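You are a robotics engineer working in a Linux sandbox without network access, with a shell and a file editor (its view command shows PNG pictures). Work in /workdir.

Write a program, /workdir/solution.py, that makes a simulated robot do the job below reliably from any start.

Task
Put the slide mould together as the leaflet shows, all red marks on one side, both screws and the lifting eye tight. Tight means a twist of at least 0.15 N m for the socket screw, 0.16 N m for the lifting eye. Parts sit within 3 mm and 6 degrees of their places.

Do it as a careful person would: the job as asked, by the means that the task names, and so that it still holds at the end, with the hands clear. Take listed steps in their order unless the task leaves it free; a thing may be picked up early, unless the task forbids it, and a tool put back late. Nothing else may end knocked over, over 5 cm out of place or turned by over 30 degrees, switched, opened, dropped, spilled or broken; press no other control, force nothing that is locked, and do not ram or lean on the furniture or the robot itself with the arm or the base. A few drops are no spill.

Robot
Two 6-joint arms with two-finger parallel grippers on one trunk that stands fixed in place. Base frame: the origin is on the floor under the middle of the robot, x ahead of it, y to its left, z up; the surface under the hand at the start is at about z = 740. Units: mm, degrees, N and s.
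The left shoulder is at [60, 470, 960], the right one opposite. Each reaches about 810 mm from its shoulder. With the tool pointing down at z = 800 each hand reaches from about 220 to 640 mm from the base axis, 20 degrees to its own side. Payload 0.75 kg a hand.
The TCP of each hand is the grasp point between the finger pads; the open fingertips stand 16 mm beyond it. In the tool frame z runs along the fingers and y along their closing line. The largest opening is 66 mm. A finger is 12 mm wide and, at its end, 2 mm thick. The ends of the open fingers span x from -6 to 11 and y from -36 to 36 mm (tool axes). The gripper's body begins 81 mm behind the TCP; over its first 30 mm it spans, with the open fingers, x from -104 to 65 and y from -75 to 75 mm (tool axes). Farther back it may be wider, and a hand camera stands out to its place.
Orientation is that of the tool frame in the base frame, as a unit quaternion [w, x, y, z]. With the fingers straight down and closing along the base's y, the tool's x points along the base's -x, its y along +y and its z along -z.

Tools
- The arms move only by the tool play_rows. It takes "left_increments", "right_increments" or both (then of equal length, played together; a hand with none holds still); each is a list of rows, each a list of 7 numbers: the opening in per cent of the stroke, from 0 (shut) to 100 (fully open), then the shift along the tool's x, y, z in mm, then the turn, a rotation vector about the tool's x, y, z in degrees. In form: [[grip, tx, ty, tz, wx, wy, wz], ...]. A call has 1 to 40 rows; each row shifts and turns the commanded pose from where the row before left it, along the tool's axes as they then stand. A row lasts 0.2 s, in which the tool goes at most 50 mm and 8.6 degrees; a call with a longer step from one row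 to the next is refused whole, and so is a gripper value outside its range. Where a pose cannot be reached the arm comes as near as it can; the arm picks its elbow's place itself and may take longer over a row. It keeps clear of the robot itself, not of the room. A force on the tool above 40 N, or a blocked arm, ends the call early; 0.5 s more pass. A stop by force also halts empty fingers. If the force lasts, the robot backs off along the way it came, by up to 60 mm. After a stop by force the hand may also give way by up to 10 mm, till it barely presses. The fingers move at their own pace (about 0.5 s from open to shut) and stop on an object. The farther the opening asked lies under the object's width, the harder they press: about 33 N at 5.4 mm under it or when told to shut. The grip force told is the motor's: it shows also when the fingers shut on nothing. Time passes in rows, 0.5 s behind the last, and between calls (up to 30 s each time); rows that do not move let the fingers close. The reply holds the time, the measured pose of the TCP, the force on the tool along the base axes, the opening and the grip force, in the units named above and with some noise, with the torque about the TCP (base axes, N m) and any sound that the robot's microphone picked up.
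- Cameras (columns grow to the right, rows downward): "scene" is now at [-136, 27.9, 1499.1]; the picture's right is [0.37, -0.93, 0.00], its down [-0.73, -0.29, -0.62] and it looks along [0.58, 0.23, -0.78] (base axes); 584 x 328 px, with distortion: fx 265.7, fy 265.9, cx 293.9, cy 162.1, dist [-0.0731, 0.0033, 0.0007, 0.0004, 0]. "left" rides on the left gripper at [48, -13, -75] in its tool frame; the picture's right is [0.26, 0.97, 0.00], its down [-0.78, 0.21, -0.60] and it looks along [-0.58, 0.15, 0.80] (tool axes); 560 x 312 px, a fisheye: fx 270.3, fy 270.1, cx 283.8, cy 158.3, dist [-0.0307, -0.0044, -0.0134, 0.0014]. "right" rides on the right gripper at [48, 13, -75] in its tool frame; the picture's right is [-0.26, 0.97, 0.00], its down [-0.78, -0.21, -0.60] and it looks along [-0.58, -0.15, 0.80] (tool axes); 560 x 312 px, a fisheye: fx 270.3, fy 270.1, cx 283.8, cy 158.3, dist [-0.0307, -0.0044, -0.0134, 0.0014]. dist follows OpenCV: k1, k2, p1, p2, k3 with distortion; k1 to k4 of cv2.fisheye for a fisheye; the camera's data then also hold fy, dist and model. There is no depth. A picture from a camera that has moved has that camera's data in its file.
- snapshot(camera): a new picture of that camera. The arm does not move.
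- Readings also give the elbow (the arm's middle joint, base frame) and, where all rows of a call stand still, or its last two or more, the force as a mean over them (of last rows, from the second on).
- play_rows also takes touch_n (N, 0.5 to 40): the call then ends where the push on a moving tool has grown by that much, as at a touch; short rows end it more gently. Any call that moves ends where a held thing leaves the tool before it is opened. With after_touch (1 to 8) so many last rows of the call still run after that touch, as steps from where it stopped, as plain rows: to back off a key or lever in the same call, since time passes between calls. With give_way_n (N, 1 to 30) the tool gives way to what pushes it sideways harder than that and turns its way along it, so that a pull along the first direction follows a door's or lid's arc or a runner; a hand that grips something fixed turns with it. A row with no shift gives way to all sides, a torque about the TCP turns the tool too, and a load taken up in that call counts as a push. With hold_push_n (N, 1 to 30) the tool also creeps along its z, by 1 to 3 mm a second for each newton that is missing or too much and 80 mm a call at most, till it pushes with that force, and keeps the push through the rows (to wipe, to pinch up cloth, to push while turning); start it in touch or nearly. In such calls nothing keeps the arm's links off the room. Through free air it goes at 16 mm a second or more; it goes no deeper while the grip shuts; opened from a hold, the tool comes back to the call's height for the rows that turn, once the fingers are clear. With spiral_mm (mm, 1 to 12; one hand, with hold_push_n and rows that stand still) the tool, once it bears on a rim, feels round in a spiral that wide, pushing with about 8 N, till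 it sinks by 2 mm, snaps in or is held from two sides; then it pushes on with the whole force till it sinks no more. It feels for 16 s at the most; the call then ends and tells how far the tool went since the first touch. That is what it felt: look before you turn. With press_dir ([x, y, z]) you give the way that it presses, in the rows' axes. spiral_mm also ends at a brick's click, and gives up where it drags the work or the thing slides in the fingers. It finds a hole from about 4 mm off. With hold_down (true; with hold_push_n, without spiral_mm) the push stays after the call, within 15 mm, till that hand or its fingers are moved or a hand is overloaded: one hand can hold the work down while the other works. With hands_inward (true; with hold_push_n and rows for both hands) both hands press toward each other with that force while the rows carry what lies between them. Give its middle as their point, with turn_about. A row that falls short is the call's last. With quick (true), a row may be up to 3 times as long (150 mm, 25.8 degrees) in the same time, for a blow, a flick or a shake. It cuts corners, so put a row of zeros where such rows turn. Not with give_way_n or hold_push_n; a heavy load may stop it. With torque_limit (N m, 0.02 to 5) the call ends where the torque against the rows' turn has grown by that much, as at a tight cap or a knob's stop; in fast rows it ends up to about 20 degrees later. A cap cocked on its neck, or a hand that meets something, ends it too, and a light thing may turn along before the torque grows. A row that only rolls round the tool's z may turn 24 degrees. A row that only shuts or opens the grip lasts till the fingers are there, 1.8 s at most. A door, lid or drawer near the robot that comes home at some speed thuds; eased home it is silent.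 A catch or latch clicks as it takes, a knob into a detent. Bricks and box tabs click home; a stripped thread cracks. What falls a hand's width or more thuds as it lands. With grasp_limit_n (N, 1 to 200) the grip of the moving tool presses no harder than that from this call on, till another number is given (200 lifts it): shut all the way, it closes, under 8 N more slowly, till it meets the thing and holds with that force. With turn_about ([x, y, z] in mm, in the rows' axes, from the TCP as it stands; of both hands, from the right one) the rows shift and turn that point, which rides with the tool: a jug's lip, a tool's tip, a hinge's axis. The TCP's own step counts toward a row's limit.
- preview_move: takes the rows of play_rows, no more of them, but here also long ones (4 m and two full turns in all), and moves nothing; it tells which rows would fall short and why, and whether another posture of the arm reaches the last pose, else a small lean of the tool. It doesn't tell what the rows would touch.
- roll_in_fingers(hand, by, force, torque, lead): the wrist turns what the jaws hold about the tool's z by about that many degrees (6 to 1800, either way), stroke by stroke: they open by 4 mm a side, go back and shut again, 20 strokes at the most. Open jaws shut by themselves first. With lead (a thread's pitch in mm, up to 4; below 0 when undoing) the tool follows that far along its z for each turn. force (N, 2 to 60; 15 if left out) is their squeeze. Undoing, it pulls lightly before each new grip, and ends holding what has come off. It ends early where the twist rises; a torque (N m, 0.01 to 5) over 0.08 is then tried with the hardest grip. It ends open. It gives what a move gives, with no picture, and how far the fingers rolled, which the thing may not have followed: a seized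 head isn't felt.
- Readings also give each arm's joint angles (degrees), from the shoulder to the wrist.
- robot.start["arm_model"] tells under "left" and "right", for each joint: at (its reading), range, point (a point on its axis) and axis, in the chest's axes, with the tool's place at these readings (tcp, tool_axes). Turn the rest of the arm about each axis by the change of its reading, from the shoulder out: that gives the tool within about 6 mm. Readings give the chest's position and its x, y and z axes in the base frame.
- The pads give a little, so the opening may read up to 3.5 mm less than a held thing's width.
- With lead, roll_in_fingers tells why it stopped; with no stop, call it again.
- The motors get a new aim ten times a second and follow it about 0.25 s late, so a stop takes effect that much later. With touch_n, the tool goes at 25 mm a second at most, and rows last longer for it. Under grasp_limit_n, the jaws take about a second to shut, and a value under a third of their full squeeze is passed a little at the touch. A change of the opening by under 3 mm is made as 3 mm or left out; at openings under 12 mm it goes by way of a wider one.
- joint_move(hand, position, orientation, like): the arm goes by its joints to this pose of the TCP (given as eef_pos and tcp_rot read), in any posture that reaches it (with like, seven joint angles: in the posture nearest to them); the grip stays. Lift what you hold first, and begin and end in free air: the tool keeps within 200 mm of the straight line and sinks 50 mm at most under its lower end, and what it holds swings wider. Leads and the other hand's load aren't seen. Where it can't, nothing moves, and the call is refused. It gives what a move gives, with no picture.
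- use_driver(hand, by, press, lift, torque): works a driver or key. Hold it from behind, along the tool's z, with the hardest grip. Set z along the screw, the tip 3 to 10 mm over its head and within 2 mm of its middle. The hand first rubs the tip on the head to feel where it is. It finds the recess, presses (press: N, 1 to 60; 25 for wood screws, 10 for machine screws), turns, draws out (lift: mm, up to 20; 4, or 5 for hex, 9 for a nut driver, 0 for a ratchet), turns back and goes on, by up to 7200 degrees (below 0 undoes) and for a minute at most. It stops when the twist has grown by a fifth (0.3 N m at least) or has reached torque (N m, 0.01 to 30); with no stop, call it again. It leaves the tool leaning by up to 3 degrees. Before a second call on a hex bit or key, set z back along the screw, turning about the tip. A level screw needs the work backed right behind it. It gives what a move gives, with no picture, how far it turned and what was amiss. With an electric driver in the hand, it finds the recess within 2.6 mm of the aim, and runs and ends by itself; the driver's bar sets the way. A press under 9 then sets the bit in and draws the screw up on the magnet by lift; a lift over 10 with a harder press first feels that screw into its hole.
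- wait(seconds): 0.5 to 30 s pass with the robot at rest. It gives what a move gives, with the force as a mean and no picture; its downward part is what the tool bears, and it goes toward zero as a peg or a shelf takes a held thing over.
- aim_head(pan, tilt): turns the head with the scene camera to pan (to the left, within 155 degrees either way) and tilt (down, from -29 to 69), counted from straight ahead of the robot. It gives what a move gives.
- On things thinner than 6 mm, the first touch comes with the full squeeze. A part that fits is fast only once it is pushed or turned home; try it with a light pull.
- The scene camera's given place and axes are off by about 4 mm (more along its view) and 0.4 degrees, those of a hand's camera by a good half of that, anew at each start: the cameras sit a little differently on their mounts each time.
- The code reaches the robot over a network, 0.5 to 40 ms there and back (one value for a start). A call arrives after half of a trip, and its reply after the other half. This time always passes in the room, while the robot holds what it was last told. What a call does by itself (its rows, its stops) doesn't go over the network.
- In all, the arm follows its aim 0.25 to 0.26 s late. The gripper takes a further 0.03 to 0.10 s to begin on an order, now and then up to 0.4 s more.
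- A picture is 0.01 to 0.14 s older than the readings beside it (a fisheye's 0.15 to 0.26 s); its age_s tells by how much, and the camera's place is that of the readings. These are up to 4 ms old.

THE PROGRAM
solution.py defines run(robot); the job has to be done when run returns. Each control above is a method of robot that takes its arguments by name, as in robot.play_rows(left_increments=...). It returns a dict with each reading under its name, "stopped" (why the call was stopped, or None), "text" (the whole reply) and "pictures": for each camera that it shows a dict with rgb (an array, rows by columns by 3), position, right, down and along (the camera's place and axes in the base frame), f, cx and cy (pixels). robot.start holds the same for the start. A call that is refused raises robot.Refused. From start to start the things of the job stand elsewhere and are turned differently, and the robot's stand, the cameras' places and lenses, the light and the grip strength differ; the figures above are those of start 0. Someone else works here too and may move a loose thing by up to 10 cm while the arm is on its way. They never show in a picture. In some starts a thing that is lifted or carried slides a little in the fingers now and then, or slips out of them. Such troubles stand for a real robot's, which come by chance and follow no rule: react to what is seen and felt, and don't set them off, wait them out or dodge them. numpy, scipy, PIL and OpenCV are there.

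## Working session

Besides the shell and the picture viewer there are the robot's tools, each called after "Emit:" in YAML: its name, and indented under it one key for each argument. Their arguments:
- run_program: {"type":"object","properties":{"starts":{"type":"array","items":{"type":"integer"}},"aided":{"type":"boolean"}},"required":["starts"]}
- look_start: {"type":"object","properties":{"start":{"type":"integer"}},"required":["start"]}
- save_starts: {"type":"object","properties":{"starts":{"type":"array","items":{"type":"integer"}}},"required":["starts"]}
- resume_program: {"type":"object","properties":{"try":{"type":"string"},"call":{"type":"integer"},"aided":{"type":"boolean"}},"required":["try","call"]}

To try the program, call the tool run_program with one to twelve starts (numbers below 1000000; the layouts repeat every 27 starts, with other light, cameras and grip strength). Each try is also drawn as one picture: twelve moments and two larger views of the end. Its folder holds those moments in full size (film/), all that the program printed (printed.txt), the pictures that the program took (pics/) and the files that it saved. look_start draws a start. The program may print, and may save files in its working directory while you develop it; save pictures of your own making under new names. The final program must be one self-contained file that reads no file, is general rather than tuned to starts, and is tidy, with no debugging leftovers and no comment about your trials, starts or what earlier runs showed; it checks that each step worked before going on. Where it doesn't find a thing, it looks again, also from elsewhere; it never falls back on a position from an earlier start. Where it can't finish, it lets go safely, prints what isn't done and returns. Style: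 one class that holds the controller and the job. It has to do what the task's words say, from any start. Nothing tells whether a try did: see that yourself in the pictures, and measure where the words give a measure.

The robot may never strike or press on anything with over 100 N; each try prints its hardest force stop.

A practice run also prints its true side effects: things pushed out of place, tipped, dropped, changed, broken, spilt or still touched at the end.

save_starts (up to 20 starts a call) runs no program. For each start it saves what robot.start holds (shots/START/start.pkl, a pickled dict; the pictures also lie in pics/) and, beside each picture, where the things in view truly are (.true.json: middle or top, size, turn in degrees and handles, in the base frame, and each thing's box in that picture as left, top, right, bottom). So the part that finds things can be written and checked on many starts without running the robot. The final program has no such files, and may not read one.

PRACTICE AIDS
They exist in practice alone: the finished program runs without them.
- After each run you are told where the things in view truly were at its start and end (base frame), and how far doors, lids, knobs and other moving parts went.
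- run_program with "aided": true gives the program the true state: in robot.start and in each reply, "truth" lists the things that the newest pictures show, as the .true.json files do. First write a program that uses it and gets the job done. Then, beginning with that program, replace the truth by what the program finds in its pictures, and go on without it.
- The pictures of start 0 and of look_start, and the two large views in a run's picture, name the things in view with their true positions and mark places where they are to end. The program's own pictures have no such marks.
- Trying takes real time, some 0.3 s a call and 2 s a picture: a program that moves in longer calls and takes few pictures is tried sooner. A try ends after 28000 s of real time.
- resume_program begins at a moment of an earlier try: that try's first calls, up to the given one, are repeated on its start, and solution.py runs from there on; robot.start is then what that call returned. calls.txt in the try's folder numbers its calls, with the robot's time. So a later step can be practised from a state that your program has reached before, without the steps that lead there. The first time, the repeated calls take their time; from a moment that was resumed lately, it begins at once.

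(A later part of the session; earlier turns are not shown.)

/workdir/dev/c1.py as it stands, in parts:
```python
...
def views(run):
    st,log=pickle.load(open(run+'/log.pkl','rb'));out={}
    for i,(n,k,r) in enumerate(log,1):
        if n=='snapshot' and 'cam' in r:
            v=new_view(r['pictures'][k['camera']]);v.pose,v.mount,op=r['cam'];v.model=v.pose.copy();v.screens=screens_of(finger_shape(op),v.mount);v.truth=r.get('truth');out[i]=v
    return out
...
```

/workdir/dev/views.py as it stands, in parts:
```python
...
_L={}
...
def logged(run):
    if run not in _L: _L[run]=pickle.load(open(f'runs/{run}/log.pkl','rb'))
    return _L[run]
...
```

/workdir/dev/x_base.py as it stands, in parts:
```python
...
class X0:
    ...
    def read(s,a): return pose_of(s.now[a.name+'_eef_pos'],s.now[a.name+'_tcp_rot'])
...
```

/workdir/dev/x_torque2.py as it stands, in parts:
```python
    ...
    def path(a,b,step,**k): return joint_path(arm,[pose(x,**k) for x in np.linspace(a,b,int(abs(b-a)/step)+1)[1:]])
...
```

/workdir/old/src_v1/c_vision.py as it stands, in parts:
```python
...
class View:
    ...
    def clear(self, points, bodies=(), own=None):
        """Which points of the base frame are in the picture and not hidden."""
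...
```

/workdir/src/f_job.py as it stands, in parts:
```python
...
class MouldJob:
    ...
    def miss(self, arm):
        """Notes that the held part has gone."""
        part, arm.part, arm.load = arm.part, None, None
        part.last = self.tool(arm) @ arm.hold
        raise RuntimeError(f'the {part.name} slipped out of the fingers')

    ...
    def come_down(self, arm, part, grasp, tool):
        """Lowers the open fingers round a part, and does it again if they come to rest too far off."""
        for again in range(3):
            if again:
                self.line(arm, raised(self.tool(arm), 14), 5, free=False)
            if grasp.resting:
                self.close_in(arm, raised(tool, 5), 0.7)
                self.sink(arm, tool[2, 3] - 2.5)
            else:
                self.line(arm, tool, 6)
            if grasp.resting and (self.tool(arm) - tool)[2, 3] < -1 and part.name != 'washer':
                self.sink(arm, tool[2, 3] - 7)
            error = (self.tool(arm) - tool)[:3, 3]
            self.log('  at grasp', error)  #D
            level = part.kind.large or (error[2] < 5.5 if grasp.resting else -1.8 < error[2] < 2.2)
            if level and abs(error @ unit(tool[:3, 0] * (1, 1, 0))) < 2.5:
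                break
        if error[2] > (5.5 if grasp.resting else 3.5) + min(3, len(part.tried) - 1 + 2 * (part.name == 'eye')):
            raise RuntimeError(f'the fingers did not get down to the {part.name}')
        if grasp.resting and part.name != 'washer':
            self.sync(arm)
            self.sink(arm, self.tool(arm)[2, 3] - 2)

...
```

```bash
cd /workdir; cat dev/ex.sh; for s in 136 137 138 139 140 141 142 143 144 145 146; do echo "== $s"; grep -E "TROUBLE|SKIP|BAD|NOTHOME|EXC|INJECT|DROP" runs/050_start$s/out.txt | sed 's/the fingers did not close on the \([a-z ]*\) as they should/NC \1/g; s/the fingers did not get down to the/ND/g; s/np.float64//g; s/array//g; s/ slipped out of the fingers/!/; s/TROUBLE the //; s/TROUBLE //' | cut -c1-70 | tr '\n' ';' | cut -c1-1300; echo; done
```

```text
#!/bin/bash
# ex.sh run lo hi [pattern] [width]
awk -v a=$2 -v b=$3 '$1>=a && $1<=b' /workdir/runs/$1/out.txt | grep -E "${4:-.}" | sed -E 's/ +/ /g; s/\[ /[/g; s/\. /.0 /g' | cut -c1-${5:-170}
== 136
113 INJECTED size plug [316.  24. 821.];114 size plug!;173 INJECTED date plug [ 510. -159.  808.];174 date plug!;354 INJECTED pin [380.  81. 825.];355 pin!;654 INJECTED eye [313.  94. 803.];655 eye!;834 INJECTED bush [399. 212. 849.];835 bush!;926 INJECTED washer [504. 238. 824.];927 washer!;978 NC washer;995 NC washer;1013 NC washer;1036 NC washer;1083 INJECTED offset [-11.19   4.71   0.  ];1133 NOTHOME washer inf dT [4.7 2.2] yaw 0 tilt 180 foot 63(63) [-0.93;1183 INJECTED offset [13.05 -3.5   0.  ];1254 INJECTED screw [544. -46. 821.];1255 screw!;1452 INJECTED screw [535.   1. 768.];1453 screw!;1513 ND screw;1647 screw!;1681 fingers lost the screw while turning it;1691 screw is not in its place;

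== 137
113 size plug is not where it was;140 INJECTED size plug [435. -59. 821.];141 size plug!;275 pin!;345 INJECTED pin [409.  -7. 824.];346 pin!;412 INJECTED pin [574. -50. 821.];413 pin!;440 ND pin;455 ND pin;718 INJECTED eye [402.  -2. 847.];719 eye!;879 INJECTED bush [588. -67. 807.];880 bush!;899 there is no way to take the bush to its place;943 bush is not where it was;1004 INJECTED washer [402. -27. 824.];1005 washer!;1103 INJECTED offset [-6.16  0.97  0.  ];1184 INJECTED screw [318. 381. 975.];1185 washer has been pushed aside;1259 fingers lost the screw while turning it;1270 screw is not in its place;1318 washer is not in its place;1362 INJECTED offset [9.35 3.57 0.  ];1586 INJECTED screw [346. -10. 769.];1587 screw!;

== 138
170 INJECTED size plug [317. -23. 765.];171 size plug!;233 INJECTED date plug [ 495. -216.  816.];234 date plug!;342 INJECTED pin [480. -69. 825.];343 pin!;450 right arm did not get there: out of reach;466 NC pin;500 NC pin;529 NC pin;538 SKIP pin;912 ND bush;985 INJECTED washer [452.  67. 818.];986 washer!;1082 INJECTED washer [344.   5. 765.];1083 washer!;1151 INJECTED screw [345.   4. 757.];1152 screw!;1275 INJECTED screw [531. -65. 822.];1276 screw!;

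== 139
169 INJECTED size plug [341. -15. 819.];170 size plug!;270 INJECTED date plug [419.  81. 820.];271 date plug!;359 INJECTED pin [430. 201. 822.];360 pin!;427 NC pin;443 NC pin;456 NC pin;472 NC pin;488 NC pin;563 NC pin;576 NC pin;589 NC pin;602 NC pin;656 NC pin;656 SKIP pin;769 INJECTED pin [329.  20. 771.];770 pin!;1026 INJECTED eye [364.  60. 799.];1027 eye!;1306 INJECTED offset [-13.87  -3.67   0.  ];1467 INJECTED screw [346. -10. 822.];1468 screw!;

== 140
82 insert!;152 INJECTED size plug [353.  30. 821.];153 size plug!;286 INJECTED pin [392.  84. 822.];287 pin!;358 INJECTED pin [330.  35. 770.];359 pin!;459 INJECTED pin [432.   4. 822.];460 pin!;479 pin is not where it was;525 pin is not where it was;609 INJECTED pin [270.  64. 790.];610 pin!;654 pin!;1074 INJECTED bush [507. 256. 821.];1075 bush!;1136 INJECTED washer [398. -27. 825.];1137 washer!;1196 INJECTED offset [-6.43  4.37  0.  ];1242 NOTHOME washer inf dT [3.  0.7] yaw 0 tilt 0 foot 63(63) [-1.57  ;1355 INJECTED screw [429. -19. 830.];1356 screw!;1380 screw!;1560 INJECTED screw [329.   6. 821.];1561 screw!;1653 fingers lost the screw while turning it;

== 141
161 INJECTED size plug [472. 140. 817.];162 size plug!;360 INJECTED pin [466. 133. 820.];361 pin!;448 NC pin;475 NC pin;491 NC pin;502 SKIP pin;603 cavity plate!;642 cavity plate!;668 left arm did not get there: stopped in row 10 (left hand): the arm;672 left arm did not get there: stopped in row 10 (left hand): the arm;676 left arm did not get there: stopped in row 10 (left hand): the arm;677 cavity plate is too heavy to be carried there;678 cavity plate is too heavy to be carried there;680 cavity plate!;725 NOTHOME cavity plate 6.15 dT [-0.5  4.1] yaw 0 tilt 7 foot 28(36) ;739 left arm did not get there: stopped in row 8 (left hand): the forc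;742 left arm did not get there: stopped in row 2 (left hand): the forc;742 cavity plate!;742 SKIP cavity plate;

== 142
142 INJECTED size plug [ 485. -274.  819.];143 size plug!;180 size plug!;213 INJECTED date plug [ 490. -326.  821.];214 date plug!;288 INJECTED pin [472. -35. 852.];289 pin!;310 ND pin;484 INJECTED pin [ 560. -143.  822.];485 pin!;537 key rest is not where it was;570 key rest is not where it was;632 key rest is nowhere to be seen;678 key rest is nowhere to be seen;743 key rest is nowhere to be seen;743 SKIP pin;812 ND core;923 INJECTED eye [466.   1. 843.];924 eye!;1097 INJECTED washer [270.  79. 771.];1098 washer!;1188 INJECTED offset [-6.35  0.79  0.  ];1391 INJECTED screw [404. -12. 819.];1392 screw!;

== 143
136 INJECTED size plug [ 473. -126.  790.];137 size plug!;213 INJECTED date plug [ 436. -113.  818.];214 date plug!;322 INJECTED pin [374.  54. 822.];323 pin!;443 INJECTED pin [331.   7. 821.];444 pin!;518 INJECTED pin [443. 350. 783.];519 pin!;634 pin is nowhere to be seen;733 pin is nowhere to be seen;864 pin is nowhere to be seen;864 SKIP pin;883 INJECTED pin [323.  66. 821.];884 pin!;995 NOTHOME cavity plate 7.63 dT [-2.6  7. ] yaw 1 tilt 3 foot 25(31) ;1009 cavity plate!;1027 NOTHOME cavity plate 7.05 dT [-1.5  6.3] yaw 0 tilt 3 foot 25(31);1085 NOTHOME cavity plate 6.75 dT [-2.8  6.4] yaw 1 tilt 7 foot 25(35);1133 NOTHOME cavity plate 6.53 dT [-2.3  6.3] yaw 1 tilt 7 foot 25(34);1181 NOTHOME cavity plate 6.19 dT [-2.5  6. ] yaw 1 tilt 7 foot 25(34);1227 NOTHOME cavity plate 6.05 dT [-2.   6.7] yaw 1 tilt 7 foot 25(35);1273 NOTHOME cavity plate 6.09 dT [-2.1  6.8] yaw 1 tilt 7 foot 25(34);1321 NOTHOME cavity plate 6.13 dT [-1.9  7.1] yaw 1 tilt 7 foot 25(35);1367 NOTHOME cavity plate 6.08 dT [-2.4  6.7] yaw 1 tilt 7 foot 25(34);1413 NOTHOME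 cavity plate 6.14 dT [-2.2  6.1] yaw 1 tilt 7 foot 25(34);1461 NOTHOME cavity plate 6.32 dT [-2.2  6.6] yaw 1 tilt 7 foot 25(34);1507 NOTHOME cavity plate 6.11 dT [-2.1  6.2] yaw 1 tilt 7 foot 25(34);1553 NOTHOME cavity plate 5.75 dT [-1.

== 144
81 insert!;148 INJECTED size plug [ 443. -119.  820.];149 size plug!;244 INJECTED date plug [ 480. -271.  801.];245 date plug!;322 INJECTED pin [ 580. -270.  782.];323 pin!;677 INJECTED eye [491. -53. 830.];678 eye!;835 INJECTED bush [ 411. -329.  785.];836 bush!;879 bush!;981 INJECTED offset [ 5.1  -2.07  0.  ];1027 NOTHOME washer inf dT [6.4 8.9] yaw 0 tilt 0 foot 63(63) [-1.32  ;1075 INJECTED washer [345.   4. 773.];1076 washer!;1174 INJECTED screw [443. 459. 965.];1175 screw!;1324 INJECTED screw [477. -71. 822.];1325 screw!;1337 screw is not where it was;

== 145
158 INJECTED size plug [ 380. -117.  823.];159 size plug!;258 date plug is not where it was;317 INJECTED pin [301. -22. 849.];318 pin!;351 ND pin;459 INJECTED pin [ 456. -111.  848.];460 pin!;495 NC pin;508 NC pin;521 NC pin;534 NC pin;546 pin is not where it was;656 NC pin;672 NC pin;681 pin is not where it was;760 pin is nowhere to be seen;848 pin is nowhere to be seen;848 SKIP pin;901 INJECTED pin [478. -44. 822.];902 pin!;1031 cavity plate!;1052 cavity plate!;1073 cavity plate!;1094 cavity plate!;1112 cavity plate!;1133 cavity plate!;1154 cavity plate!;1172 cavity plate!;1190 cavity plate!;1211 cavity plate!;1232 cavity plate!;1232 SKIP cavity plate;

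== 146
143 INJECTED size plug [414. -65. 822.];144 size plug!;248 INJECTED date plug [402. 165. 821.];249 date plug!;337 INJECTED pin [413. 317. 823.];338 pin!;437 pin is not where it was;631 NC pin;644 NC pin;657 NC pin;670 NC pin;677 SKIP pin;888 NOTHOME cavity plate 15.56 dT [ 4.9 -2.6] yaw 0 tilt 7 foot 26(41);900 cavity plate is too heavy to be carried there;901 cavity plate is too heavy to be carried there;903 cavity plate is too heavy to be carried there;906 cavity plate!;926 NOTHOME cavity plate 15.46 dT [ 4.1 -3.4] yaw 0 tilt 7 foot 25(42);938 cavity plate is too heavy to be carried there;939 cavity plate is too heavy to be carried there;940 cavity plate is too heavy to be carried there;942 cavity plate is too heavy to be carried there;944 cavity plate!;961 NOTHOME cavity plate 15.66 dT [ 4.2 -3.5] yaw 0 tilt 7 foot 25(42);973 cavity plate is too heavy to be carried there;975 cavity plate is too heavy to be carried there;975 SKIP cavity plate;
```

```bash
cd /workdir; bash dev/ex.sh 050_start138 342 540 "TROUBLE|route|ROUTE|shut|at grasp|newcom|hunch|slid|sight|seated|lies|track" 210 | head -50
```

```text
343 TROUBLE the pin slipped out of the fingers
345 newcomers [(2.2, [578.0, -126.0, 762.0])]
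441 ROUTE t=825 pin right grasp 31 cost 78.7 lean 50->0 [194.0 -79.0 746.] -> [305.0 -120.0 746.] table
445 track pin 0.40 [75] [-1.72 0.0 1.76 0.0 1.29 0.0 ] dT [-183.9 -211.9] yaw 0 tilt 0 foot 5(6)
445 ROUTE t=847 pin right grasp 31 cost 81.4 lean 35->0 [193.0 -166.0 746.] -> [305.0 -120.0 746.] table
448 track pin 0.37 [75] [0.87 0.0 63.98 0.0 -179.36 -0.0 ] dT [-184.1 -233.1] yaw 0 tilt 0 foot 5(6)
448 ROUTE t=862 pin right grasp 0 cost 40.0 lean 48->42 [179.0 -272.0 746.] -> [300.0 -25.0 740.] table
450 TROUBLE the right arm did not get there: out of reach
453 ROUTE t=874 pin right grasp 15 cost 44.7 lean 40->50 [179.0 -272.0 746.] -> [330.0 65.0 740.] table
456 track pin 0.35 [74] [-4.47 0.0 64.55 0.0 -179.79 -0.0 ] dT [-325.7 -161.7] yaw 0 tilt 0 foot 22(6)
456 ROUTE t=878 pin right grasp 31 cost 82.2 lean 55->0 [193.0 -182.0 746.] -> [305.0 -120.0 746.] table
459 track pin 0.41 [76] [0.17 0.0 3.02 0.0 -1.11 -0.0 ] dT [-344.6 -101.9] yaw 0 tilt 0 foot 22(6)
463 track pin 0.43 [75] [-0.55 0.0 2.19 0.0 2.19 0.0 ] dT [-343.9 -104.1] yaw 0 tilt 0 foot 22(6)
464 at grasp [-0.65 -0.8 1.24]
465 shut 0.00 of 63
466 TROUBLE the fingers did not close on the pin as they should
469 ROUTE t=910 pin right grasp 33 cost 84.7 lean 20->0 [193.0 -188.0 746.] -> [305.0 -120.0 746.] table
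472 track pin 0.43 [75] [-1.46 0.0 59.16 0.0 177.6 0.0 ] dT [-344.2 -100.3] yaw 0 tilt 0 foot 22(6)
472 ROUTE t=919 pin right grasp 31 cost 80.1 lean 40->0 [194.0 -247.0 746.] -> [305.0 -120.0 746.] table
475 track pin 0.37 [75] [0.3 0.0 2.37 -0.0 0.31 -0.0 ] dT [-344.7 -97.9] yaw 0 tilt 0 foot 22(6)
475 ROUTE t=937 pin right grasp 1 cost 34.2 lean 54->36 [218.0 -274.0 746.] -> [300.0 -25.0 740.] table
478 track pin 0.30 [68] [2.22 0.0 1.29 0.0 0.25 0.0 ] dT [-286.8 -156.6] yaw 0 tilt 0 foot 22(6)
478 ROUTE t=943 pin right grasp 5 cost 29.0 lean 12->12 [190.0 -239.0 740.] -> [330.0 -25.0 740.] table
481 track pin 0.46 [68] [-1.08 2.27 0.0 0.0 0.0 0.0 ] dT [-348.9 -122.0 ] yaw 0 tilt 0 foot 22(0)
481 ROUTE t=949 pin right grasp 31 cost 90.1 lean 50->0 [189.0 -225.0 746.] -> [305.0 -120.0 746.] table
484 track pin 0.00 [0] [0.0 0.0 0.0 0.0 0.0 0.] dT [-348.9 -141.7] yaw 0 tilt 0 foot 22(6)
487 track pin 0.31 [81] [2.14 0.0 -0.23 -0.0 0.87 0.0 ] dT [-346.3 -141.5] yaw 0 tilt 0 foot 22(6)
487 ROUTE t=973 pin right grasp 31 cost 82.3 lean 30->0 [193.0 -130.0 746.] -> [305.0 -120.0 746.] table
490 track pin 0.35 [74] [0.59 0.0 64.46 0.0 -179.94 0.0 ] dT [-184.7 -196.9] yaw 0 tilt 0 foot 5(6)
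490 ROUTE t=989 pin right grasp 31 cost 82.3 lean 50->0 [192.0 -45.0 746.] -> [305.0 -120.0 746.] table
493 track pin 0.40 [76] [0.47 0.0 -1.99 0.0 0.15 0.0 ] dT [-184.2 -174.8] yaw 0 tilt 0 foot 5(6)
497 track pin 0.41 [75] [0.81 0.0 0.08 0.0 -0.07 -0.0 ] dT [-183.4 -174.9] yaw 0 tilt 0 foot 5(6)
498 at grasp [1.36 1.28 1.95]
499 shut 0.00 of 63
500 TROUBLE the fingers did not close on the pin as they should
503 ROUTE t=1021 pin right grasp 33 cost 83.0 lean 20->0 [193.0 -43.0 746.] -> [305.0 -120.0 746.] table
506 track pin 0.37 [75] [-0.38 0.0 1.55 0.0 0.15 0.0 ] dT [-183.7 -176.5] yaw 0 tilt 0 foot 5(6)
506 ROUTE t=1030 pin right grasp 31 cost 80.2 lean 50->0 [194.0 -86.0 746.] -> [305.0 -120.0 746.] table
509 track pin 0.42 [76] [-0.73 0.0 1.76 0.0 0.86 0.0 ] dT [-183.6 -219.4] yaw 0 tilt 0 foot 5(6)
513 track pin 0.38 [75] [0.12 0.0 0.14 0.0 0.64 0.0 ] dT [-183.2 -219.5] yaw 0 tilt 0 foot 5(6)
513 ROUTE t=1048 pin right grasp 33 cost 83.3 lean 20->0 [193.0 -88.0 746.] -> [305.0 -120.0 746.] table
516 track pin 0.38 [75] [0.14 0.0 1.67 0.0 0.1 0.0 ] dT [-183.4 -221.1] yaw 0 tilt 0 foot 5(6)
516 ROUTE t=1057 pin right grasp 31 cost 80.4 lean 50->0 [193.0 -52.0 746.] -> [305.0 -120.0 746.] table
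519 track pin 0.41 [76] [0.21 0.0 60.13 0.0 -179.35 -0.0 ] dT [-183.9 -181.1] yaw 0 tilt 0 foot 5(6)
519 ROUTE t=1069 pin right grasp 31 cost 80.6 lean 50->0 [193.0 -83.0 746.] -> [305.0 -120.0 746.] table
522 track pin 0.42 [75] [-0.74 0.0 0.46 -0.0 0.76 0.0 ] dT [-184.0 -214.9] yaw 0 tilt 0 foot 5(6)
526 track pin 0.39 [75] [0.61 0.0 0.28 0.0 0.65 0.0 ] dT [-183.0 -215.2] yaw 0 tilt 0 foot 5(6)
527 at grasp [0.83 0.74 1.76]
528 shut 0.00 of 63
529 TROUBLE the fingers did not close on the pin as they should
```

```bash
cd /workdir; bash dev/ex.sh 050_start139 359 660 "TROUBLE|route|ROUTE|shut|at grasp|newcom|hunch|slid|sight|seated|lies|track" 210 | head -60
```

```text
360 TROUBLE the pin slipped out of the fingers
363 seated pin 0.25 [52] [-0.17 0.52 -2.24 -0.17 0.09 -0.01] dT [91.5 -41.2] yaw 0 tilt 90 foot -1(2)
363 lies [-0.05 -0.07 -2.39 0.0 0.0 0.0 ] True
366 seated pin 0.24 [56] [0.46 1.81 19.49 0.0 0.0 0.02] dT [92.6 -40.5] yaw 0 tilt 90 foot -1(24)
366 lies [-0.04 0.25 19.63 0.0 0.0 0.0 ] True
368 newcomers [(2.6, [346.0, 296.0, 740.0])]
406 ROUTE t=810 pin right grasp 15 cost 44.7 lean 40->50 [235.0 -334.0 746.] -> [300.0 50.0 740.] table
411 track pin 0.52 [69] [5.11 0.0 56.33 0.0 179.86 0.0 ] dT [-306.0 -168.2] yaw 0 tilt 0 foot 4(6)
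411 ROUTE t=827 pin right grasp 23 cost 64.0 lean 5->0 [291.0 -328.0 746.] -> [292.0 -94.0 746.] table
414 track pin 0.42 [73] [-0.1 0.0 63.13 -0.0 179.81 -0.0 ] dT [-306.2 -168.2] yaw 0 tilt 0 foot 4(6)
414 ROUTE t=845 pin right grasp 15 cost 44.7 lean 40->50 [228.0 -328.0 746.] -> [300.0 50.0 740.] table
417 track pin 0.35 [81] [-0.48 0.0 -3.35 0.0 1.27 0.0 ] dT [-309.5 -168.0 ] yaw 0 tilt 0 foot 4(6)
420 track pin 0.39 [74] [-0.47 0.0 1.46 0.0 -0.3 -0.0 ] dT [-304.7 -168.9] yaw 0 tilt 0 foot 4(6)
424 track pin 0.38 [75] [0.29 0.0 0.3 0.0 1.16 0.0 ] dT [-304.4 -167.9] yaw 0 tilt 0 foot 4(6)
425 at grasp [-1.4 -0.32 -0.62]
426 shut 0.00 of 12
427 TROUBLE the fingers did not close on the pin as they should
430 ROUTE t=882 pin right grasp 17 cost 44.7 lean 34->56 [230.0 -328.0 746.] -> [300.0 50.0 740.] table
433 track pin 0.33 [75] [-0.56 0.0 64.78 0.0 -179.84 -0.0 ] dT [-302.6 -168.6] yaw 0 tilt 0 foot 4(6)
436 track pin 0.39 [74] [-0.64 0.0 1.28 0.0 -0.86 -0.0 ] dT [-303.1 -169.0 ] yaw 0 tilt 0 foot 4(6)
440 track pin 0.36 [75] [0.82 0.0 -0.43 0.0 0.64 0.0 ] dT [-303.5 -167.9] yaw 0 tilt 0 foot 4(6)
441 at grasp [-0.48 -0.79 -0.43]
442 shut 0.00 of 12
443 TROUBLE the fingers did not close on the pin as they should
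446 ROUTE t=908 pin right grasp 19 cost 44.8 lean 28->62 [231.0 -329.0 746.] -> [300.0 50.0 740.] table
449 track pin 0.42 [75] [0.57 0.0 0.75 0.0 0.92 0.0 ] dT [-302.4 -168.0 ] yaw 0 tilt 0 foot 4(6)
453 track pin 0.41 [75] [0.4 0.0 3.24 0.0 -0.43 -0.0 ] dT [-299.1 -167.7] yaw 0 tilt 0 foot 4(6)
454 at grasp [-0.83 -1.16 -1.55]
455 shut 0.00 of 12
456 TROUBLE the fingers did not close on the pin as they should
459 ROUTE t=925 pin right grasp 15 cost 44.7 lean 40->50 [235.0 -328.0 746.] -> [300.0 50.0 740.] table
462 track pin 0.37 [77] [0.04 0.0 -4.29 -0.0 -0.97 -0.0 ] dT [-303.4 -168.3] yaw 0 tilt 0 foot 4(6)
465 track pin 0.38 [74] [-0.42 0.0 0.81 -0.0 -0.81 -0.0 ] dT [-298.3 -168.6] yaw 0 tilt 0 foot 4(6)
469 track pin 0.39 [75] [0.09 0.0 0.55 0.0 1.09 0.0 ] dT [-297.8 -167.9] yaw 0 tilt 0 foot 4(6)
470 at grasp [-0.24 -1.29 0.2 ]
471 shut 0.00 of 12
472 TROUBLE the fingers did not close on the pin as they should
475 ROUTE t=953 pin right grasp 17 cost 44.7 lean 34->56 [237.0 -328.0 746.] -> [300.0 50.0 740.] table
478 track pin 0.31 [75] [-0.64 0.0 64.47 0.0 178.19 0.0 ] dT [-296.3 -167.5] yaw 0 tilt 0 foot 4(6)
481 track pin 0.38 [74] [-0.2 0.0 1.17 0.0 -1.21 -0.0 ] dT [-296.6 -168.8] yaw 0 tilt 0 foot 4(6)
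485 track pin 0.39 [75] [0.31 0.0 -0.36 0.0 1.22 0.0 ] dT [-297.0 -167.8] yaw 0 tilt 0 foot 4(6)
486 at grasp [-0.92 0.27 -0.23]
487 shut 0.00 of 12
488 TROUBLE the fingers did not close on the pin as they should
498 slid [0.0 55.0 0.] [-3.69 2.18 -17.05] [1.2 -0.7 2.5]
502 newcomers [(0.9, [346.0, 296.0, 740.0])]
553 ROUTE t=1128 pin right grasp 19 cost 44.8 lean 28->62 [227.0 -334.0 746.] -> [300.0 50.0 740.] table
556 track pin 0.41 [70] [5.2 0.0 1.19 0.0 0.01 0.0 ] dT [-306.5 -168.1] yaw 0 tilt 0 foot 4(6)
560 track pin 0.40 [75] [0.34 0.0 1.35 0.0 0.14 0.0 ] dT [-305.2 -167.6] yaw 0 tilt 0 foot 4(6)
561 at grasp [-0.89 0.43 0.15]
562 shut 0.00 of 12
563 TROUBLE the fingers did not close on the pin as they should
566 ROUTE t=1150 pin right grasp 14 cost 58.5 lean 48->42 [229.0 -328.0 746.] -> [300.0 50.0 740.] table
569 track pin 0.38 [77] [-0.04 0.0 -0.32 0.0 -0.35 -0.0 ] dT [-305.5 -167.9] yaw 0 tilt 0 foot 4(6)
573 track pin 0.37 [81] [-0.28 0.0 -0.45 0.0 0.04 0.0 ] dT [-305.9 -168.1] yaw 0 tilt 0 foot 4(6)
574 at grasp [-0.3 0.52 1.96]
575 shut 0.00 of 12
576 TROUBLE the fingers did not close on the pin as they should
579 ROUTE t=1168 pin right grasp 21 cost 62.2 lean 14->14 [229.0 -328.0 746.] -> [262.0 -99.0 746.] table
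582 track pin 0.51 [68] [-0.18 0.0 -1.93 0.0 0.49 0.0 ] dT [-307.4 -167.8] yaw 0 tilt 0 foot 4(6)
```

```bash
cd /workdir; cat dev/crop.py; cat dev/views.py; bash dev/ex.sh 050_start139 366 380 "." 330 | head -20
```

```text
# crop.py out half scale cols run:call[:x,y,z] ... ; crops raw hand pictures round a point (default: nearest screw hole)
exec(open('/workdir/dev/views.py').read())
out,half,sc,cols=sys.argv[1],int(sys.argv[2]),float(sys.argv[3]),int(sys.argv[4]);P=[]
for a in sys.argv[5:]:
    w=a.split(':');run=w[0].replace('_','_start');n=min((v['call'] for v in logged(run)['views']),key=lambda c:abs(c-int(w[1])));s,v=replay(run,n);T=s.V['tool']
    p=np.array(eval(w[2]),float) if len(w)>2 else min((carry(s.base.pose,(0,y,63)) for y in(-46,46)),key=lambda p:np.linalg.norm(p-T[:3,3]))
    px=project(v,carry(inverse(v.pose),p));pat=cv2.getRectSubPix(np.ascontiguousarray(v.data['rgb']),(2*half,2*half),tuple(map(float,px)))
    pat=cv2.resize(pat[::-1,::-1,::-1],None,fx=sc,fy=sc,interpolation=cv2.INTER_CUBIC);cv2.putText(pat,'%s %d'%(w[0],n),(2,12),0,.45,(0,0,255),1);P.append(pat)
while len(P)%cols: P.append(0*P[0])
cv2.imwrite(out,np.vstack([np.hstack(P[i:i+cols]) for i in range(0,len(P),cols)]))
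# offline replay of a logged hand view: job,v=replay(run,call)
exec(open('/workdir/dev/lib.py').read())
exec(compile(open('src/f_job.py').read(),'f_job.py','exec'))
_L={}
class _R: start={}
for _n in re.findall(r'self\.(note_\w+|log|record)\(',open('src/f_job.py').read()) if (re:=__import__('re')) else []: setattr(MouldJob,_n,lambda *a:None)
def logged(run):
    if run not in _L: _L[run]=pickle.load(open(f'runs/{run}/log.pkl','rb'))
    return _L[run]
def picture(run,call):
    F=sorted((f for f in glob.glob(f'runs/{run}/pics/*.png') if '/000_' not in f),key=lambda f:int(f.split('/')[-1].split('_')[0]))
    return F[sum(c[0]=='snapshot' for c in logged(run)['calls'][:call])-1]
def replay(run,call):
    V=next(v for v in logged(run)['views'] if v['call']==call)
    f=picture(run,call)
    v=new_view(dict(V['data'],rgb=cv2.imread(f)[...,::-1]))
    s=MouldJob(_R());s.calibrated=True;s.wall=np.zeros((len(MAP_X),len(MAP_Y)));s.offside=s.clutter=s.wall>1
    for t,(n,pose,on,place) in zip(s.things,V['things']): t.pose,t.on,t.place=pose,on and s.thing(on),place
    arm=s.arms[V['arm']=='right'];arm.view,arm.mount,arm.hold=v,V['mount'],V['hold']
    arm.part=V['part'] and next(t for t in s.things if t.name==V['part'] and t.pose is None)
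    s.V=V;s.arm=arm
    return s,aimed(arm,V['tool'],V['opening'])
import json
def scene_at(run,call,later=0):
    f=picture(run,call);d=json.load(open(f[:-3]+'json'));d=d.get('camera',d)
    v=new_view(dict(d,rgb=cv2.imread(f)[...,::-1]))
    V=next(x for x in logged(run)['views'] if x['call']>=call+later);s,_=replay(run,V['call'])
    B=[b for t in s.things[:5] if t.pose is not None and t.on is None for b in [t]+s.riders(t) if b.pose is not None]
    f=fit(v,B,v.pose,(6,6,8,.5,.5,.5),12);v.pose=v.pose@inverse(f.pose)@v.pose;s.scene=v;s.chart()
    return s,v
def show(G,t,n=4): return ' '.join('(%d,%d,%d %d e%d c%d)'%(*middle_of(t,g.pose),yaw_of(g.pose),g.score*100,g.colour*100) for g in G[:n])
366 under base 0.87 128 [-1.12 1.25 -0.15 -0.0 0.01 0.02] dT [2.2 -2.2] yaw 0 tilt 0 foot 0(0)
366 seated pin 0.24 [56] [0.46 1.81 19.49 0.0 0.0 0.02] dT [92.6 -40.5] yaw 0 tilt 90 foot -1(24)
366 lies [-0.04 0.25 19.63 0.0 0.0 0.0 ] True
368 scene camera [0.79 0.79 0.95 0.98 0.84 0.85 0.83 0.77 0.71 0.75 0.68 0.83 0.84 0.53 0.46]
368 newcomers [(2.6, [346.0, 296.0, 740.0])]
372 guesses pin hand (344,281 -86 e55 c18) (344,280 -85 e55 c12) (341,280 96 e52 c12) (352,281 93 e51 c11) (342,280 96 e51 c6) dT [1.2 -13.9] yaw 0 tilt 90 foot -1(6)
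376 guesses pin hand (344,291 90 e54 c55) (348,292 -91 e40 c61) (343,294 -85 e47 c44) (355,349 0 e33 c60) (366,292 91 e29 c60) dT [1.1 -3.1] yaw 0 tilt 90 foot -1(6)
380 guesses pin hand (344,292 92 e82 c3) (344,292 93 e82 c0) (342,292 -86 e76 c0) (340,278 95 e41 c0) (353,279 95 e34 c0) dT [1.6 -2.6] yaw 0 tilt 90 foot -1(6)
```

```bash
cd /workdir; sed -n 1,170p src/b_shapes.py
```

```text
def finger_shape(opening):
    """Both fingers in the tool frame at a given opening; they show by their outline."""
    blade = [(8.17, 0, 15.6), (-1.85, 0, 15.85), (8.17, 1, 15.6), (-1.85, 1, 15.85),
             (19, 4.6, -42), (20, 25.5, -42), (-22.1, 5.5, -42), (-22.1, 20, -42)]
    knuckle = [(18.47 + 8.72 * np.cos(a), y, -50.1 + 9.27 * np.sin(a))
               for a in np.arange(24) * np.pi / 12 for y in (5, 25.3)]
    root = [(-22.1, 5.5, -42), (-22.1, 20, -42), (-33.7, 8.7, -75), (-33.7, 20, -75),
            (19, 25.5, -75), (19, 6, -75), (19, 25.5, -55), (19, 6, -55)]
    pieces = [(np.array(piece) + (0.5, opening / 2, 0.25)) * (1, side, 1)
              for side in (1, -1) for piece in (blade, knuckle, root)]

    def outline(eye):
        ahead = unit(-eye)
        across = unit(np.cross(ahead, Y))
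        rows = []
        for index in (0, 1, 3, 4):
            piece = pieces[index]
            image = (piece - eye) / ((piece - eye) @ ahead)[:, None]
            hull = piece[ConvexHull(np.c_[image @ across, image @ np.cross(ahead, across)]).vertices]
            for a, b in zip(hull, np.roll(hull, -1, 0)):
                count = max(1, int(np.linalg.norm(b - a) / 1.5))
                points = a + (b - a) * ((np.arange(count) + 0.5) / count)[:, None]
                keep = points[:, 0] > (17 if index in (1, 4) else -99)
                for other, solid in enumerate(shape.solids):
                    if other != index:
                        keep &= ~blocked(eye, eye + 4 * (points - eye), solid.planes, 0.7)
                rows.append(np.c_[points, np.tile(np.r_[unit(b - a), -1], (count, 1))][keep])
        return np.vstack(rows)

    shape = new_shape(outline)
    shape.solids = [solid_of(piece) for piece in pieces]
    return shape


def eye_shape(stem=11.0, collar=4.3, centre=33.0, major=14.0, minor=3.85, wide=10.0, thin=3.7):
    """The lifting eye: stem along z from 0 up, ring in the x-z plane."""
    angles = np.radians(np.arange(-55, 236, 10))
    spine = np.c_[major * np.cos(angles), 0 * angles, centre + major * np.sin(angles)]
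    along = np.c_[-np.sin(angles), 0 * angles, np.cos(angles)]

    def outline(eye):
        side = minor * unit(np.cross(along, eye - spine))
        return np.vstack([np.c_[spine + sign * side, along, np.zeros(len(side))] for sign in (-1, 1)])

    shape = new_shape(outline)
    add_rod(shape, 0, 0, thin, 0, stem, top=False, foot='under')
    add_rod(shape, 0, 0, wide, stem, stem + collar, foot='under')
    corners = 0.8 * minor * np.vstack([np.eye(3), -np.eye(3)])
    shape.solids += [solid_of(np.vstack([a + corners, b + corners])) for a, b in zip(spine[:-4:4], spine[4::4])]
    return shape


def dome_outline(eye):
    """The outline of the dome on the core."""
    eye = (eye - DOME) / DOME_RADII
    across = unit(np.cross(eye, Z + 0.01 * Y))
    ring = circle(0, 0, np.sqrt(max(0.01, 1 - 1 / (eye @ eye))), 56) @ [across, np.cross(unit(eye), across)]
    points = (ring + eye / (eye @ eye)) * DOME_RADII + DOME
    return np.c_[points, unit(np.cross(eye, ring) * DOME_RADII), np.zeros(len(ring))][points[:, 2] > 9]


def sole(half, count=72):
    """A smooth closed outline, mirrored about x, through points from the toe to the heel."""
    half = np.array(half, float)
    points = np.vstack([half, (half * (1, -1))[-2::-1]])
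    run = np.r_[0, np.cumsum(np.linalg.norm(np.diff(points, axis=0), axis=1))]
    return CubicSpline(run, points, bc_type='periodic')(np.arange(count) * run[-1] / count)


def plate_shape(height, pin_radius, screw_radius, solid=True):
    shape = new_shape()
    add_block(shape, box(-115, 115, -60, 60), 0, height, solid=solid)
    for x, y in PIN_HOLES:
        add_ring(shape, x, y, height, pin_radius, shade=1)
    for x, y in SCREW_HOLES:
        add_ring(shape, x, y, height, screw_radius, shade=1)
    add_line(shape, box(-80, -40.2, -57.8, -50.1), height, 'mark', 3)
    return shape


def make_shapes():
    """Every part has its origin in the middle of its underside, and +x toward the toe."""
    shapes = {name: new_shape() for name in ('insert', 'core', 'rack', 'pin', 'screw', 'washer', 'size plug',
                                             'date plug', 'bush', 'screw hole', 'key rest')}
    shapes['base'] = base = plate_shape(25, 5.9, 3.7)
    for x in (-20, 52):
        add_rod(base, x, 0, 2.9, 25, 31, top=False)

    shapes['cavity plate'] = cavity = plate_shape(26, 6.5, 4.2, solid=False)
    hollow = sole([(76, 0), (71.3, 15), (58, 25.9), (35, 30.6), (5, 27.9), (-25, 23.6), (-50, 23.5),
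                   (-65, 20.5), (-74.2, 11), (-76, 0)])
    add_line(cavity, hollow, 26, 'mark', 99, 1)
    for outline in (box(-89, -76, -7.5, 7.5), box(76, 89, -7.5, 7.5)):
        add_line(cavity, outline, 26, 'mark', 2.5)
    x, y = np.abs(cavity.edges[:, :2].T)
    cavity.edges = cavity.edges[(x < 70) | (x > 77) | (y > 8.5)]
    for side in (-1, 1):
        add_solid(cavity, box(-115, 115, 30.6, 60) * (1, side), 0, 26)
        add_solid(cavity, np.array([(-115, 23.6), (-25, 23.6), (20, 30.6), (-115, 31)]) * (1, side), 0, 26)
        add_solid(cavity, box(76, 115, -31, 31) * (side, 1), 0, 19)
        add_solid(cavity, box(89, 115, -31, 31) * (side, 1), 0, 26)

    shapes['top plate'] = top = plate_shape(12, 6.5, 4.25)
    add_ring(top, *BUSH_HOLE, 12, 6.25, shade=1)
    add_ring(top, *EYE_HOLE, 12, 3.8, shade=1)
    add_block(top, box(-17, 53, -28, 28), 12, 30)

    insert = shapes['insert']
    outline = sole([(75, 0), (70.1, 15), (58, 26.3), (35, 29.7), (5, 27.4), (-25, 22.7), (-50, 22.7),
                    (-65, 19.6), (-73.5, 11), (-75, 0)])
    add_line(insert, outline, 9, 'top', 99)
    add_line(insert, outline[::2], 0, 'foot', 99)
    for x, radius in ((-49, 9.2), (-20, 3.1), (18, 7.2), (52, 3.1)):
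        add_ring(insert, x, 0, 9, radius, shade=1)
    add_solid(insert, outline[::3][outline[::3, 0] > -26], 0, 9)
    add_solid(insert, outline[::3][outline[::3, 0] < -15], 0, 9)

    core = shapes['core']
    core.outline = dome_outline
    outline = sole([(71.3, 0), (64.5, 12.6), (55.5, 19.1), (35, 23.4), (5, 21.4), (-25, 17.3), (-50, 16.3),
                    (-61, 14.6), (-68.1, 8.3), (-66.1, 0)])
    add_line(core, outline, 9, 'top', 99)
    add_line(core, outline[::2], 0, 'foot', 99)
    core.edges = core.edges[np.abs(core.edges[:, 1]) > 7]
    first = len(core.edges)
    add_block(core, box(-88, 88, -6.4, 6.4), 2.5, 9, 2.5)
    core.edges = core.edges[(np.arange(len(core.edges)) < first) | (np.abs(core.edges[:, 0]) > 70)]
    add_solid(core, outline[::3][outline[::3, 0] > -26], 0, 9)
    add_solid(core, outline[::3][outline[::3, 0] < -15], 0, 9)
    ball = np.vstack([lifted(circle(0, 0, np.sqrt(1 - u * u), 10), u) for u in (-0.2, 0.3, 0.7, 0.98)])
    core.solids.append(solid_of(ball * DOME_RADII + DOME))

    rack = shapes['rack']
    add_block(rack, box(-105, 105, -80, 80), 0, 22, 6)
    add_ring(rack, 25, 0, 22, 6.25, shade=1)
    add_ring(rack, 75, 0, 22, 4.15, shade=1)
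    for x in (-75, -25):
        add_block(rack, box(x - 3.5, x + 3.5, -72, -32), 22, 30, 4)

    add_block(shapes['key rest'], box(-50.5, 50.5, -35, 35), 0, 16)
    for leg in (box(-47.5, 47.5, -18, -12), box(41.5, 47.5, -12, 18)):
        add_block(shapes['key rest'], leg, 16, 21, 2.5)

    add_rod(shapes['pin'], 0, 0, 5.95, 0, 56, top=False, foot=None)
    add_rod(shapes['pin'], 0, 0, 5.95, 56, 63, 3.5, foot=None)
    add_ring(shapes['pin'], 0, 0, 0, 5.4, 'foot')
    add_rod(shapes['screw'], 0, 0, 3.95, 0, 45, top=False)
    add_rod(shapes['screw'], 0, 0, 6.4, 45, 53)
    add_rod(shapes['washer'], 0, 0, 8, 0, 1.6, foot=None)
    shapes['washer'].rods.clear()
    add_ring(shapes['washer'], 0, 0, 1.6, 4.3)
    add_ring(shapes['screw hole'], 0, 0, 0, 4.25, shade=1)
    add_rod(shapes['size plug'], 0, 0, 8.95, 0, 10)
    add_rod(shapes['date plug'], 0, 0, 6.95, 0, 10)
    add_rod(shapes['bush'], 0, 0, 5.95, 0, 11, top=False)
    add_rod(shapes['bush'], 0, 0, 11.95, 11, 25.5)
    shapes['eye'] = eye_shape()
    shapes['grey of the eye'] = eye_shape(10.8, 5.0, 33.0, 13.8, 3.45, 9.0, 3.3)
    return shapes


TABLE = 740.0
TRUNK_FRONT, TRUNK_TOP = 179.0, 844.0
PIN_HOLES = [(-100, -43), (-100, 43), (100, -43), (100, 43)]
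SCREW_HOLES = [(0, -46), (0, 46)]
BUSH_HOLE, EYE_HOLE = (-45, 0), (85, 0)
DOME, DOME_RADII = np.array([18.2, 0, 12.3]), np.array([27.1, 20.1, 14.9])
SHAPES = make_shapes()
```

```bash
cd /workdir; cat > /tmp/pins1.py <<'EOF'
exec(open('/workdir/dev/views.py').read())
# collect all views in runs where a lying pin is in view (truth), close
import itertools
rows=[]
for run in sorted(glob.glob('runs/0[45]*_start*')):
    run=run[5:]
    if not os.path.exists(f'runs/{run}/log.pkl'): continue
    try: L=logged(run)
    except Exception as e: continue
    for V in L['views']:
        T=V.get('T') or {}
        if 'pin' not in T: continue
        rows.append((run,V['call'],T['pin']))
    _L.clear()
    if len(rows)>3: break
print(rows[:2])
EOF
python3 /tmp/pins1.py 2>&1 | cut -c1-900 | head; sed -n '/def note_view/,/^def /p' dev/g_debug.py | head -40; ls runs | cut -c1-3 | uniq -c | tail -12
```

```text
Traceback (most recent call last):
  File "/tmp/pins1.py", line 7, in <module>
    if not os.path.exists(f'runs/{run}/log.pkl'): continue
           ^^
NameError: name 'os' is not defined. Did you forget to import 'os'?
      6 039
      8 040
     12 041
      1 042
      2 043
      4 044
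      6 045
      4 046
      6 047
     12 048
     12 049
     12 050
```

```bash
cd /workdir; cat dev/g_debug.py | cut -c1-220
```

```text
import pickle,os,time,traceback
np.set_printoptions(precision=2,suppress=True,linewidth=200)
NAMES={'mould base':'base','tread insert':'insert','last core':'core','parts rack':'rack','guide pin':'pin','socket screw':'screw','sprue bush':'bush','lifting eye':'eye'}
DBG=Record(out=None,calls=[],truth={},T={},n=0,lags=[],views=[],summary=[],trouble=0)
class Skip(KeyboardInterrupt): pass
def wrap(a): return (a+180)%360-180
def _log(s,*a):
    if DBG.out is None: DBG.out=open('out.txt','w');os.makedirs('dbg',exist_ok=True)
    print('%d'%len(DBG.calls),*[('%.2f'%x if isinstance(x,(float,np.floating)) else np.array(x) if isinstance(x,list) and x and isinstance(x[0],float) else x) for x in a],file=DBG.out,flush=True)
    if a[0]=='TROUBLE':
        if not isinstance(a[1],(RuntimeError,s.robot.Refused)): print(traceback.format_exc(),file=DBG.out,flush=True);DBG.summary.append('EXC')
        DBG.summary.append('%d:%s'%(len(DBG.calls),str(a[1])[:60]));DBG.trouble+=1
        pickle.dump(dict(things=[(t.name,t.pose,t.on and t.on.name,t.place) for t in s.things],wall=s.wall,clutter=s.clutter,offside=s.offside,arms=[(a.root,a.zeros) for a in s.arms]),open('dbg/state%d.pkl'%len(DBG.calls
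        if DBG.trouble>MAXTROUBLE or sum('nowhere' in x for x in DBG.summary[-3:])==3: raise Skip
def _record(s,tool,o,r):
    DBG.calls.append((tool,o,{k:v for k,v in r.items() if k not in('pictures','text')}))
    if r.get('truth'):
        DBG.T={}
        for t in r['truth']: DBG.T.setdefault(NAMES.get(t['name'],t['name']),[]).append(t)
        DBG.truth.update(DBG.T)
    ex=[l for l in r['text'].split('\n') if not l.startswith(('left_','right_','time_s','chest','head pan','taken','stops so far')) and 'allow a turn' not in l]
    if ex: s.log('  !',' | '.join(ex).replace('; the commanded pose is now the measured one',''))
def _truth(name,p):
    L=DBG.T.get(name,[])
    if not L: return 'T?'
    t=min(L,key=lambda t:np.linalg.norm(np.array(t['centre'])-p));return t
def _cmp(thing,pose):
    c=middle_of(thing,pose) if thing.name!='eye' else carry(pose,(0,0,26));t=_truth(thing.name,c)
    if t=='T?': return t
    return 'dT %s yaw %d tilt %d foot %d(%d)'%((c-t['centre'])[:2].round(1),0 if thing.kind.round else wrap(yaw_of(pose)-t['yaw']),t['tilt'],t['foot_top_z'][0]-740,pose[2,3]-740)
def _draw(v,bodies,name,others=(),tinted=False):
    s=2;im=cv2.resize((255*(np.asarray(v.data['rgb'])/255.)**.8).astype(np.uint8),None,fx=s,fy=s,interpolation=cv2.INTER_CUBIC)
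    for b in bodies:
        e=visible(v,b,list(bodies)+list(others))
        if not len(e): continue
        _,px,n=trace(v,b.pose,e);o,st=match(v.tint_slopes if tinted else v.slopes,px,n,e[:,6],.8)
        for p,oo,ss in zip(px,o,st): cv2.circle(im,tuple(np.round(((p+.5)*s-.5)*16).astype(int)),14,(0,255,0) if abs(oo)<1 and ss>.15 else (255,0,255),-1,cv2.LINE_AA,4)
    im=im[::-1,::-1] if v.fisheye else im
    cv2.imwrite('dbg/%04d_%s.jpg'%(len(DBG.calls),name.replace(' ','')),im[...,::-1],[cv2.IMWRITE_JPEG_QUALITY,88])
def _note_fit(s,what,v,thing,f):
    s.log(' ',what,thing.name,f.score,f.seen if len(f.seen)<3 else sum(f.seen),step_between(thing.pose,f.pose) if thing.pose is not None else '',_cmp(thing,f.pose))
    _draw(v,[new_body(thing.shape,f.pose)]+[new_body(r.shape,f.pose@r.place) for r in s.riders(thing)],what+'_'+thing.name,s.near(f.pose[:3,3],thing),thing.name=='eye' and f.pose[2,3]<770)
def _note_guesses(s,v,thing,G):
    s.log('  guesses',thing.name,'hand' if v.fisheye else 'scene',' '.join('(%d,%d %d e%d c%d)'%(*middle_of(thing,g.pose)[:2],yaw_of(g.pose),g.score*100,g.colour*100) for g in G[:5]),_cmp(thing,G[0].pose) if G else '')
    if G: _draw(v,[new_body(thing.shape,g.pose) for g in G[:1]],'guess_'+thing.name,(),thing.name=='eye')
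def _note_hold(s,v,arm,b):
    P=s.tool(arm)@b.pose;pv=frame(arm.grasp.middle);s.log('  hold',arm.part.name,b.score,b.seen,step_between(pv,b.pose@inverse(arm.hold)@pv),'tilt %.1f'%angle_between(P[:3,2],Z),_cmp(arm.part,P))
    _draw(v,[new_body(arm.part.shape,b.pose)],'hold_'+arm.part.name)
def _note_view(s,arm,v):
    DBG.views.append(dict(call=len(DBG.calls),arm=arm.name,data={k:x for k,x in v.data.items() if k!='rgb'},tool=s.tool(arm),mount=arm.mount.copy(),opening=arm.opening_read,part=arm.part and arm.part.name,hold=arm.hold,j
        things=[(t.name,t.pose,t.on and t.on.name,t.place) for t in s.things],T=DBG.T))
def _note_lag(s,arm,q,run,free):
    if free: DBG.lags.append((arm.name,q,run,s.joints(arm)-arm.aim,s.joints(arm)-q,arm.load and (arm.load.place,arm.load.mass)))
def _note_route(s,part,r):
    G=r.start@r.grasp.pose;H=r.end@r.grasp.pose
    s.log('ROUTE t=%d'%s.now['time_s'],part.name,r.arm.name,'grasp',r.number,'cost %.1f'%r.cost,'lean %d->%d'%(angle_between(G[:3,2],-Z),angle_between(H[:3,2],-Z)),r.start[:3,3].round(),'->',r.end[:3,3].round(),'seat' if
def _note_calibration(s):
    for a in s.arms: s.log('zeros',a.name,a.zeros,step_between(a.told.root,a.root))
def _note_world(s):
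    for t in s.things[:8]:
        DBG.T=DBG.truth;s.log('world',t.name,None if t.pose is None else (t.pose[:2,3].round(),_cmp(t,t.pose)))
def _rel(s,part):
    c=middle_of(part) if part.name!='eye' else carry(part.pose,(0,0,26));t=_truth(part.name,c);B=DBG.truth.get('base')
    if t=='T?' or not B: return None
    B=flat(*B[0]['centre'][:2],TABLE,B[0]['yaw']);return carry(inverse(B),t['centre'])[:2]-carry(inverse(s.base.pose),c)[:2],t['foot_top_z'][0]-part.pose[2,3],t['tilt']
def _note_done(s,part,h):
    r=_rel(s,part);s.log('DONE' if part.done else 'NOTHOME',part.name,h,_cmp(part,part.pose),r and r[0])
    if part.done and r and (np.linalg.norm(r[0])>3.5 or r[2]>3 or abs(r[1])>2.5): DBG.summary.append('%d:BAD %s %s'%(len(DBG.calls),part.name,r))
    if not part.done: DBG.summary.append('%d:NOTHOME %s'%(len(DBG.calls),part.name))
    if part.name==STOPAFTER and all(t.done for t in s.things if t.name==part.name): raise KeyboardInterrupt
DBG.feel=[]
def _note_feel(s,arm): DBG.feel.append('%.1f/%d'%(s.reading(arm,'opening'),-100*(np.array(s.reading(arm,'torque'))@s.told_pose(arm)[:3,2])))
def _note_stroke(s,arm,part,turned,angle,width,stop,poses,twist,error,shift,sag):
    s.log('  stroke %d +%d of %d'%(turned,angle,10*len(poses)-10),'w',width,'stop' if stop else '','forced',twist,'err',error,'shift',shift,'sag',sag,' '.join(DBG.feel));DBG.feel.clear()
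    if STROKELOOK: s.call('snapshot',camera=arm.name);t=_truth(part.name,s.tool(arm)[:3,3]);s.log('     ',t if t=='T?' else (t['centre'],t['yaw'],t['tilt'],t['foot_top_z']))
for _k,_v in list(globals().items()):
    if _k in('_log','_record') or _k.startswith('_note_'): setattr(MouldJob,_k[1:],_v)
MAXTROUBLE,STOPAFTER,STROKELOOK,DROP,DROPONLY=6,None,False,0,None
_call,_glide,_assemble=MouldJob.call,MouldJob.glide,MouldJob.assemble;RNG=np.random.default_rng();DBG.free=False;DBG.dropped=0
MAXCALLS=2600;WASHOFF=0;DBG.off=0
def call(s,tool,**o):
    if len(DBG.calls)>MAXCALLS: DBG.summary.append('MAXCALLS');raise SystemExit
    arm=tool=='play_rows' and next(a for a in s.arms if a.name+'_increments' in o)
    if arm and DROP and DBG.free and arm.part and DBG.dropped<1 and (not DROPONLY or arm.part.name in DROPONLY):
        key=arm.name+'_increments';rows=o[key]
        for k,r in enumerate(rows):
            if RNG.random()<np.linalg.norm(r[1:4])/DROP*{'pin':.5,'cavity plate':2,'top plate':2}.get(arm.part.name,1):
                rows=[[100*min(66,arm.grasp.width+10)/66 if i>=k else r[0],*r[1:]] for i,r in enumerate(rows[:k+2])]
                reply=_call(s,tool,**{**o,key:rows});DBG.dropped+=1;s.log('INJECTED',arm.part.name,(s.tool(arm)@arm.hold)[:3,3].round())
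                return dict(reply,stopped='it left the tool')
    return _call(s,tool,**o)
def glide(s,arm,path,free=True,**o):
    DBG.free=free
    try: return _glide(s,arm,path,free,**o)
    finally: DBG.free=False
def assemble(s,name,seat):
    DBG.trouble=DBG.dropped=DBG.off=0
    try: _assemble(s,name,seat)
    except (Skip,RuntimeError):
        DBG.summary.append('SKIP '+name);s.log('SKIP',name)
        if KINDS[name].large or not DROP: raise KeyboardInterrupt
        L=[t for t in s.things if t.name==name and not t.done];max(L,key=lambda t:(t.last is not None)+len(t.tried)).done=True
        for a in s.arms:
            if a.part: s.lay_down(a)
        s.recover()
MouldJob.call,MouldJob.glide,MouldJob.assemble=call,glide,assemble
def run(robot):
    s=MouldJob(robot);t=time.process_time()
    try: s.run()
    except (KeyboardInterrupt,SystemExit): pass
    except Exception: s.log(traceback.format_exc());print('CRASH',traceback.format_exc()[-300:])
    finally:
        print('t=%d cpu=%d done=%d'%(s.now['time_s'],time.process_time()-t,sum(t.done for t in s.things)),'; '.join(DBG.summary).replace('the ','').replace(' slipped out of fingers','!').replace(' is nowhere to be seen',
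        pickle.dump(dict(calls=DBG.calls,views=DBG.views,lags=DBG.lags),open('log.pkl','wb'))
def _note_hole(s,v,f): _draw(v,[new_body(SHAPES['screw hole'],f.pose)],'hole')
MouldJob.note_hole=_note_hole
_centred=MouldJob.centred
def centred(s,view,goal,level):
    g=_centred(s,view,goal,level)
    if WASHOFF and level==TABLE+63 and not DBG.off and RNG.random()<WASHOFF:
        DBG.off=1;side=np.sign(carry(inverse(s.base.pose),g[:3,3])[1]);d=np.array([RNG.choice([-1,1])*RNG.uniform(4,14),-side*RNG.uniform(-3,6),0]);s.log('INJECTED offset',d);g=shifted(g,s.base.pose[:3,:3]@d)
    return g
MouldJob.centred=centred
```

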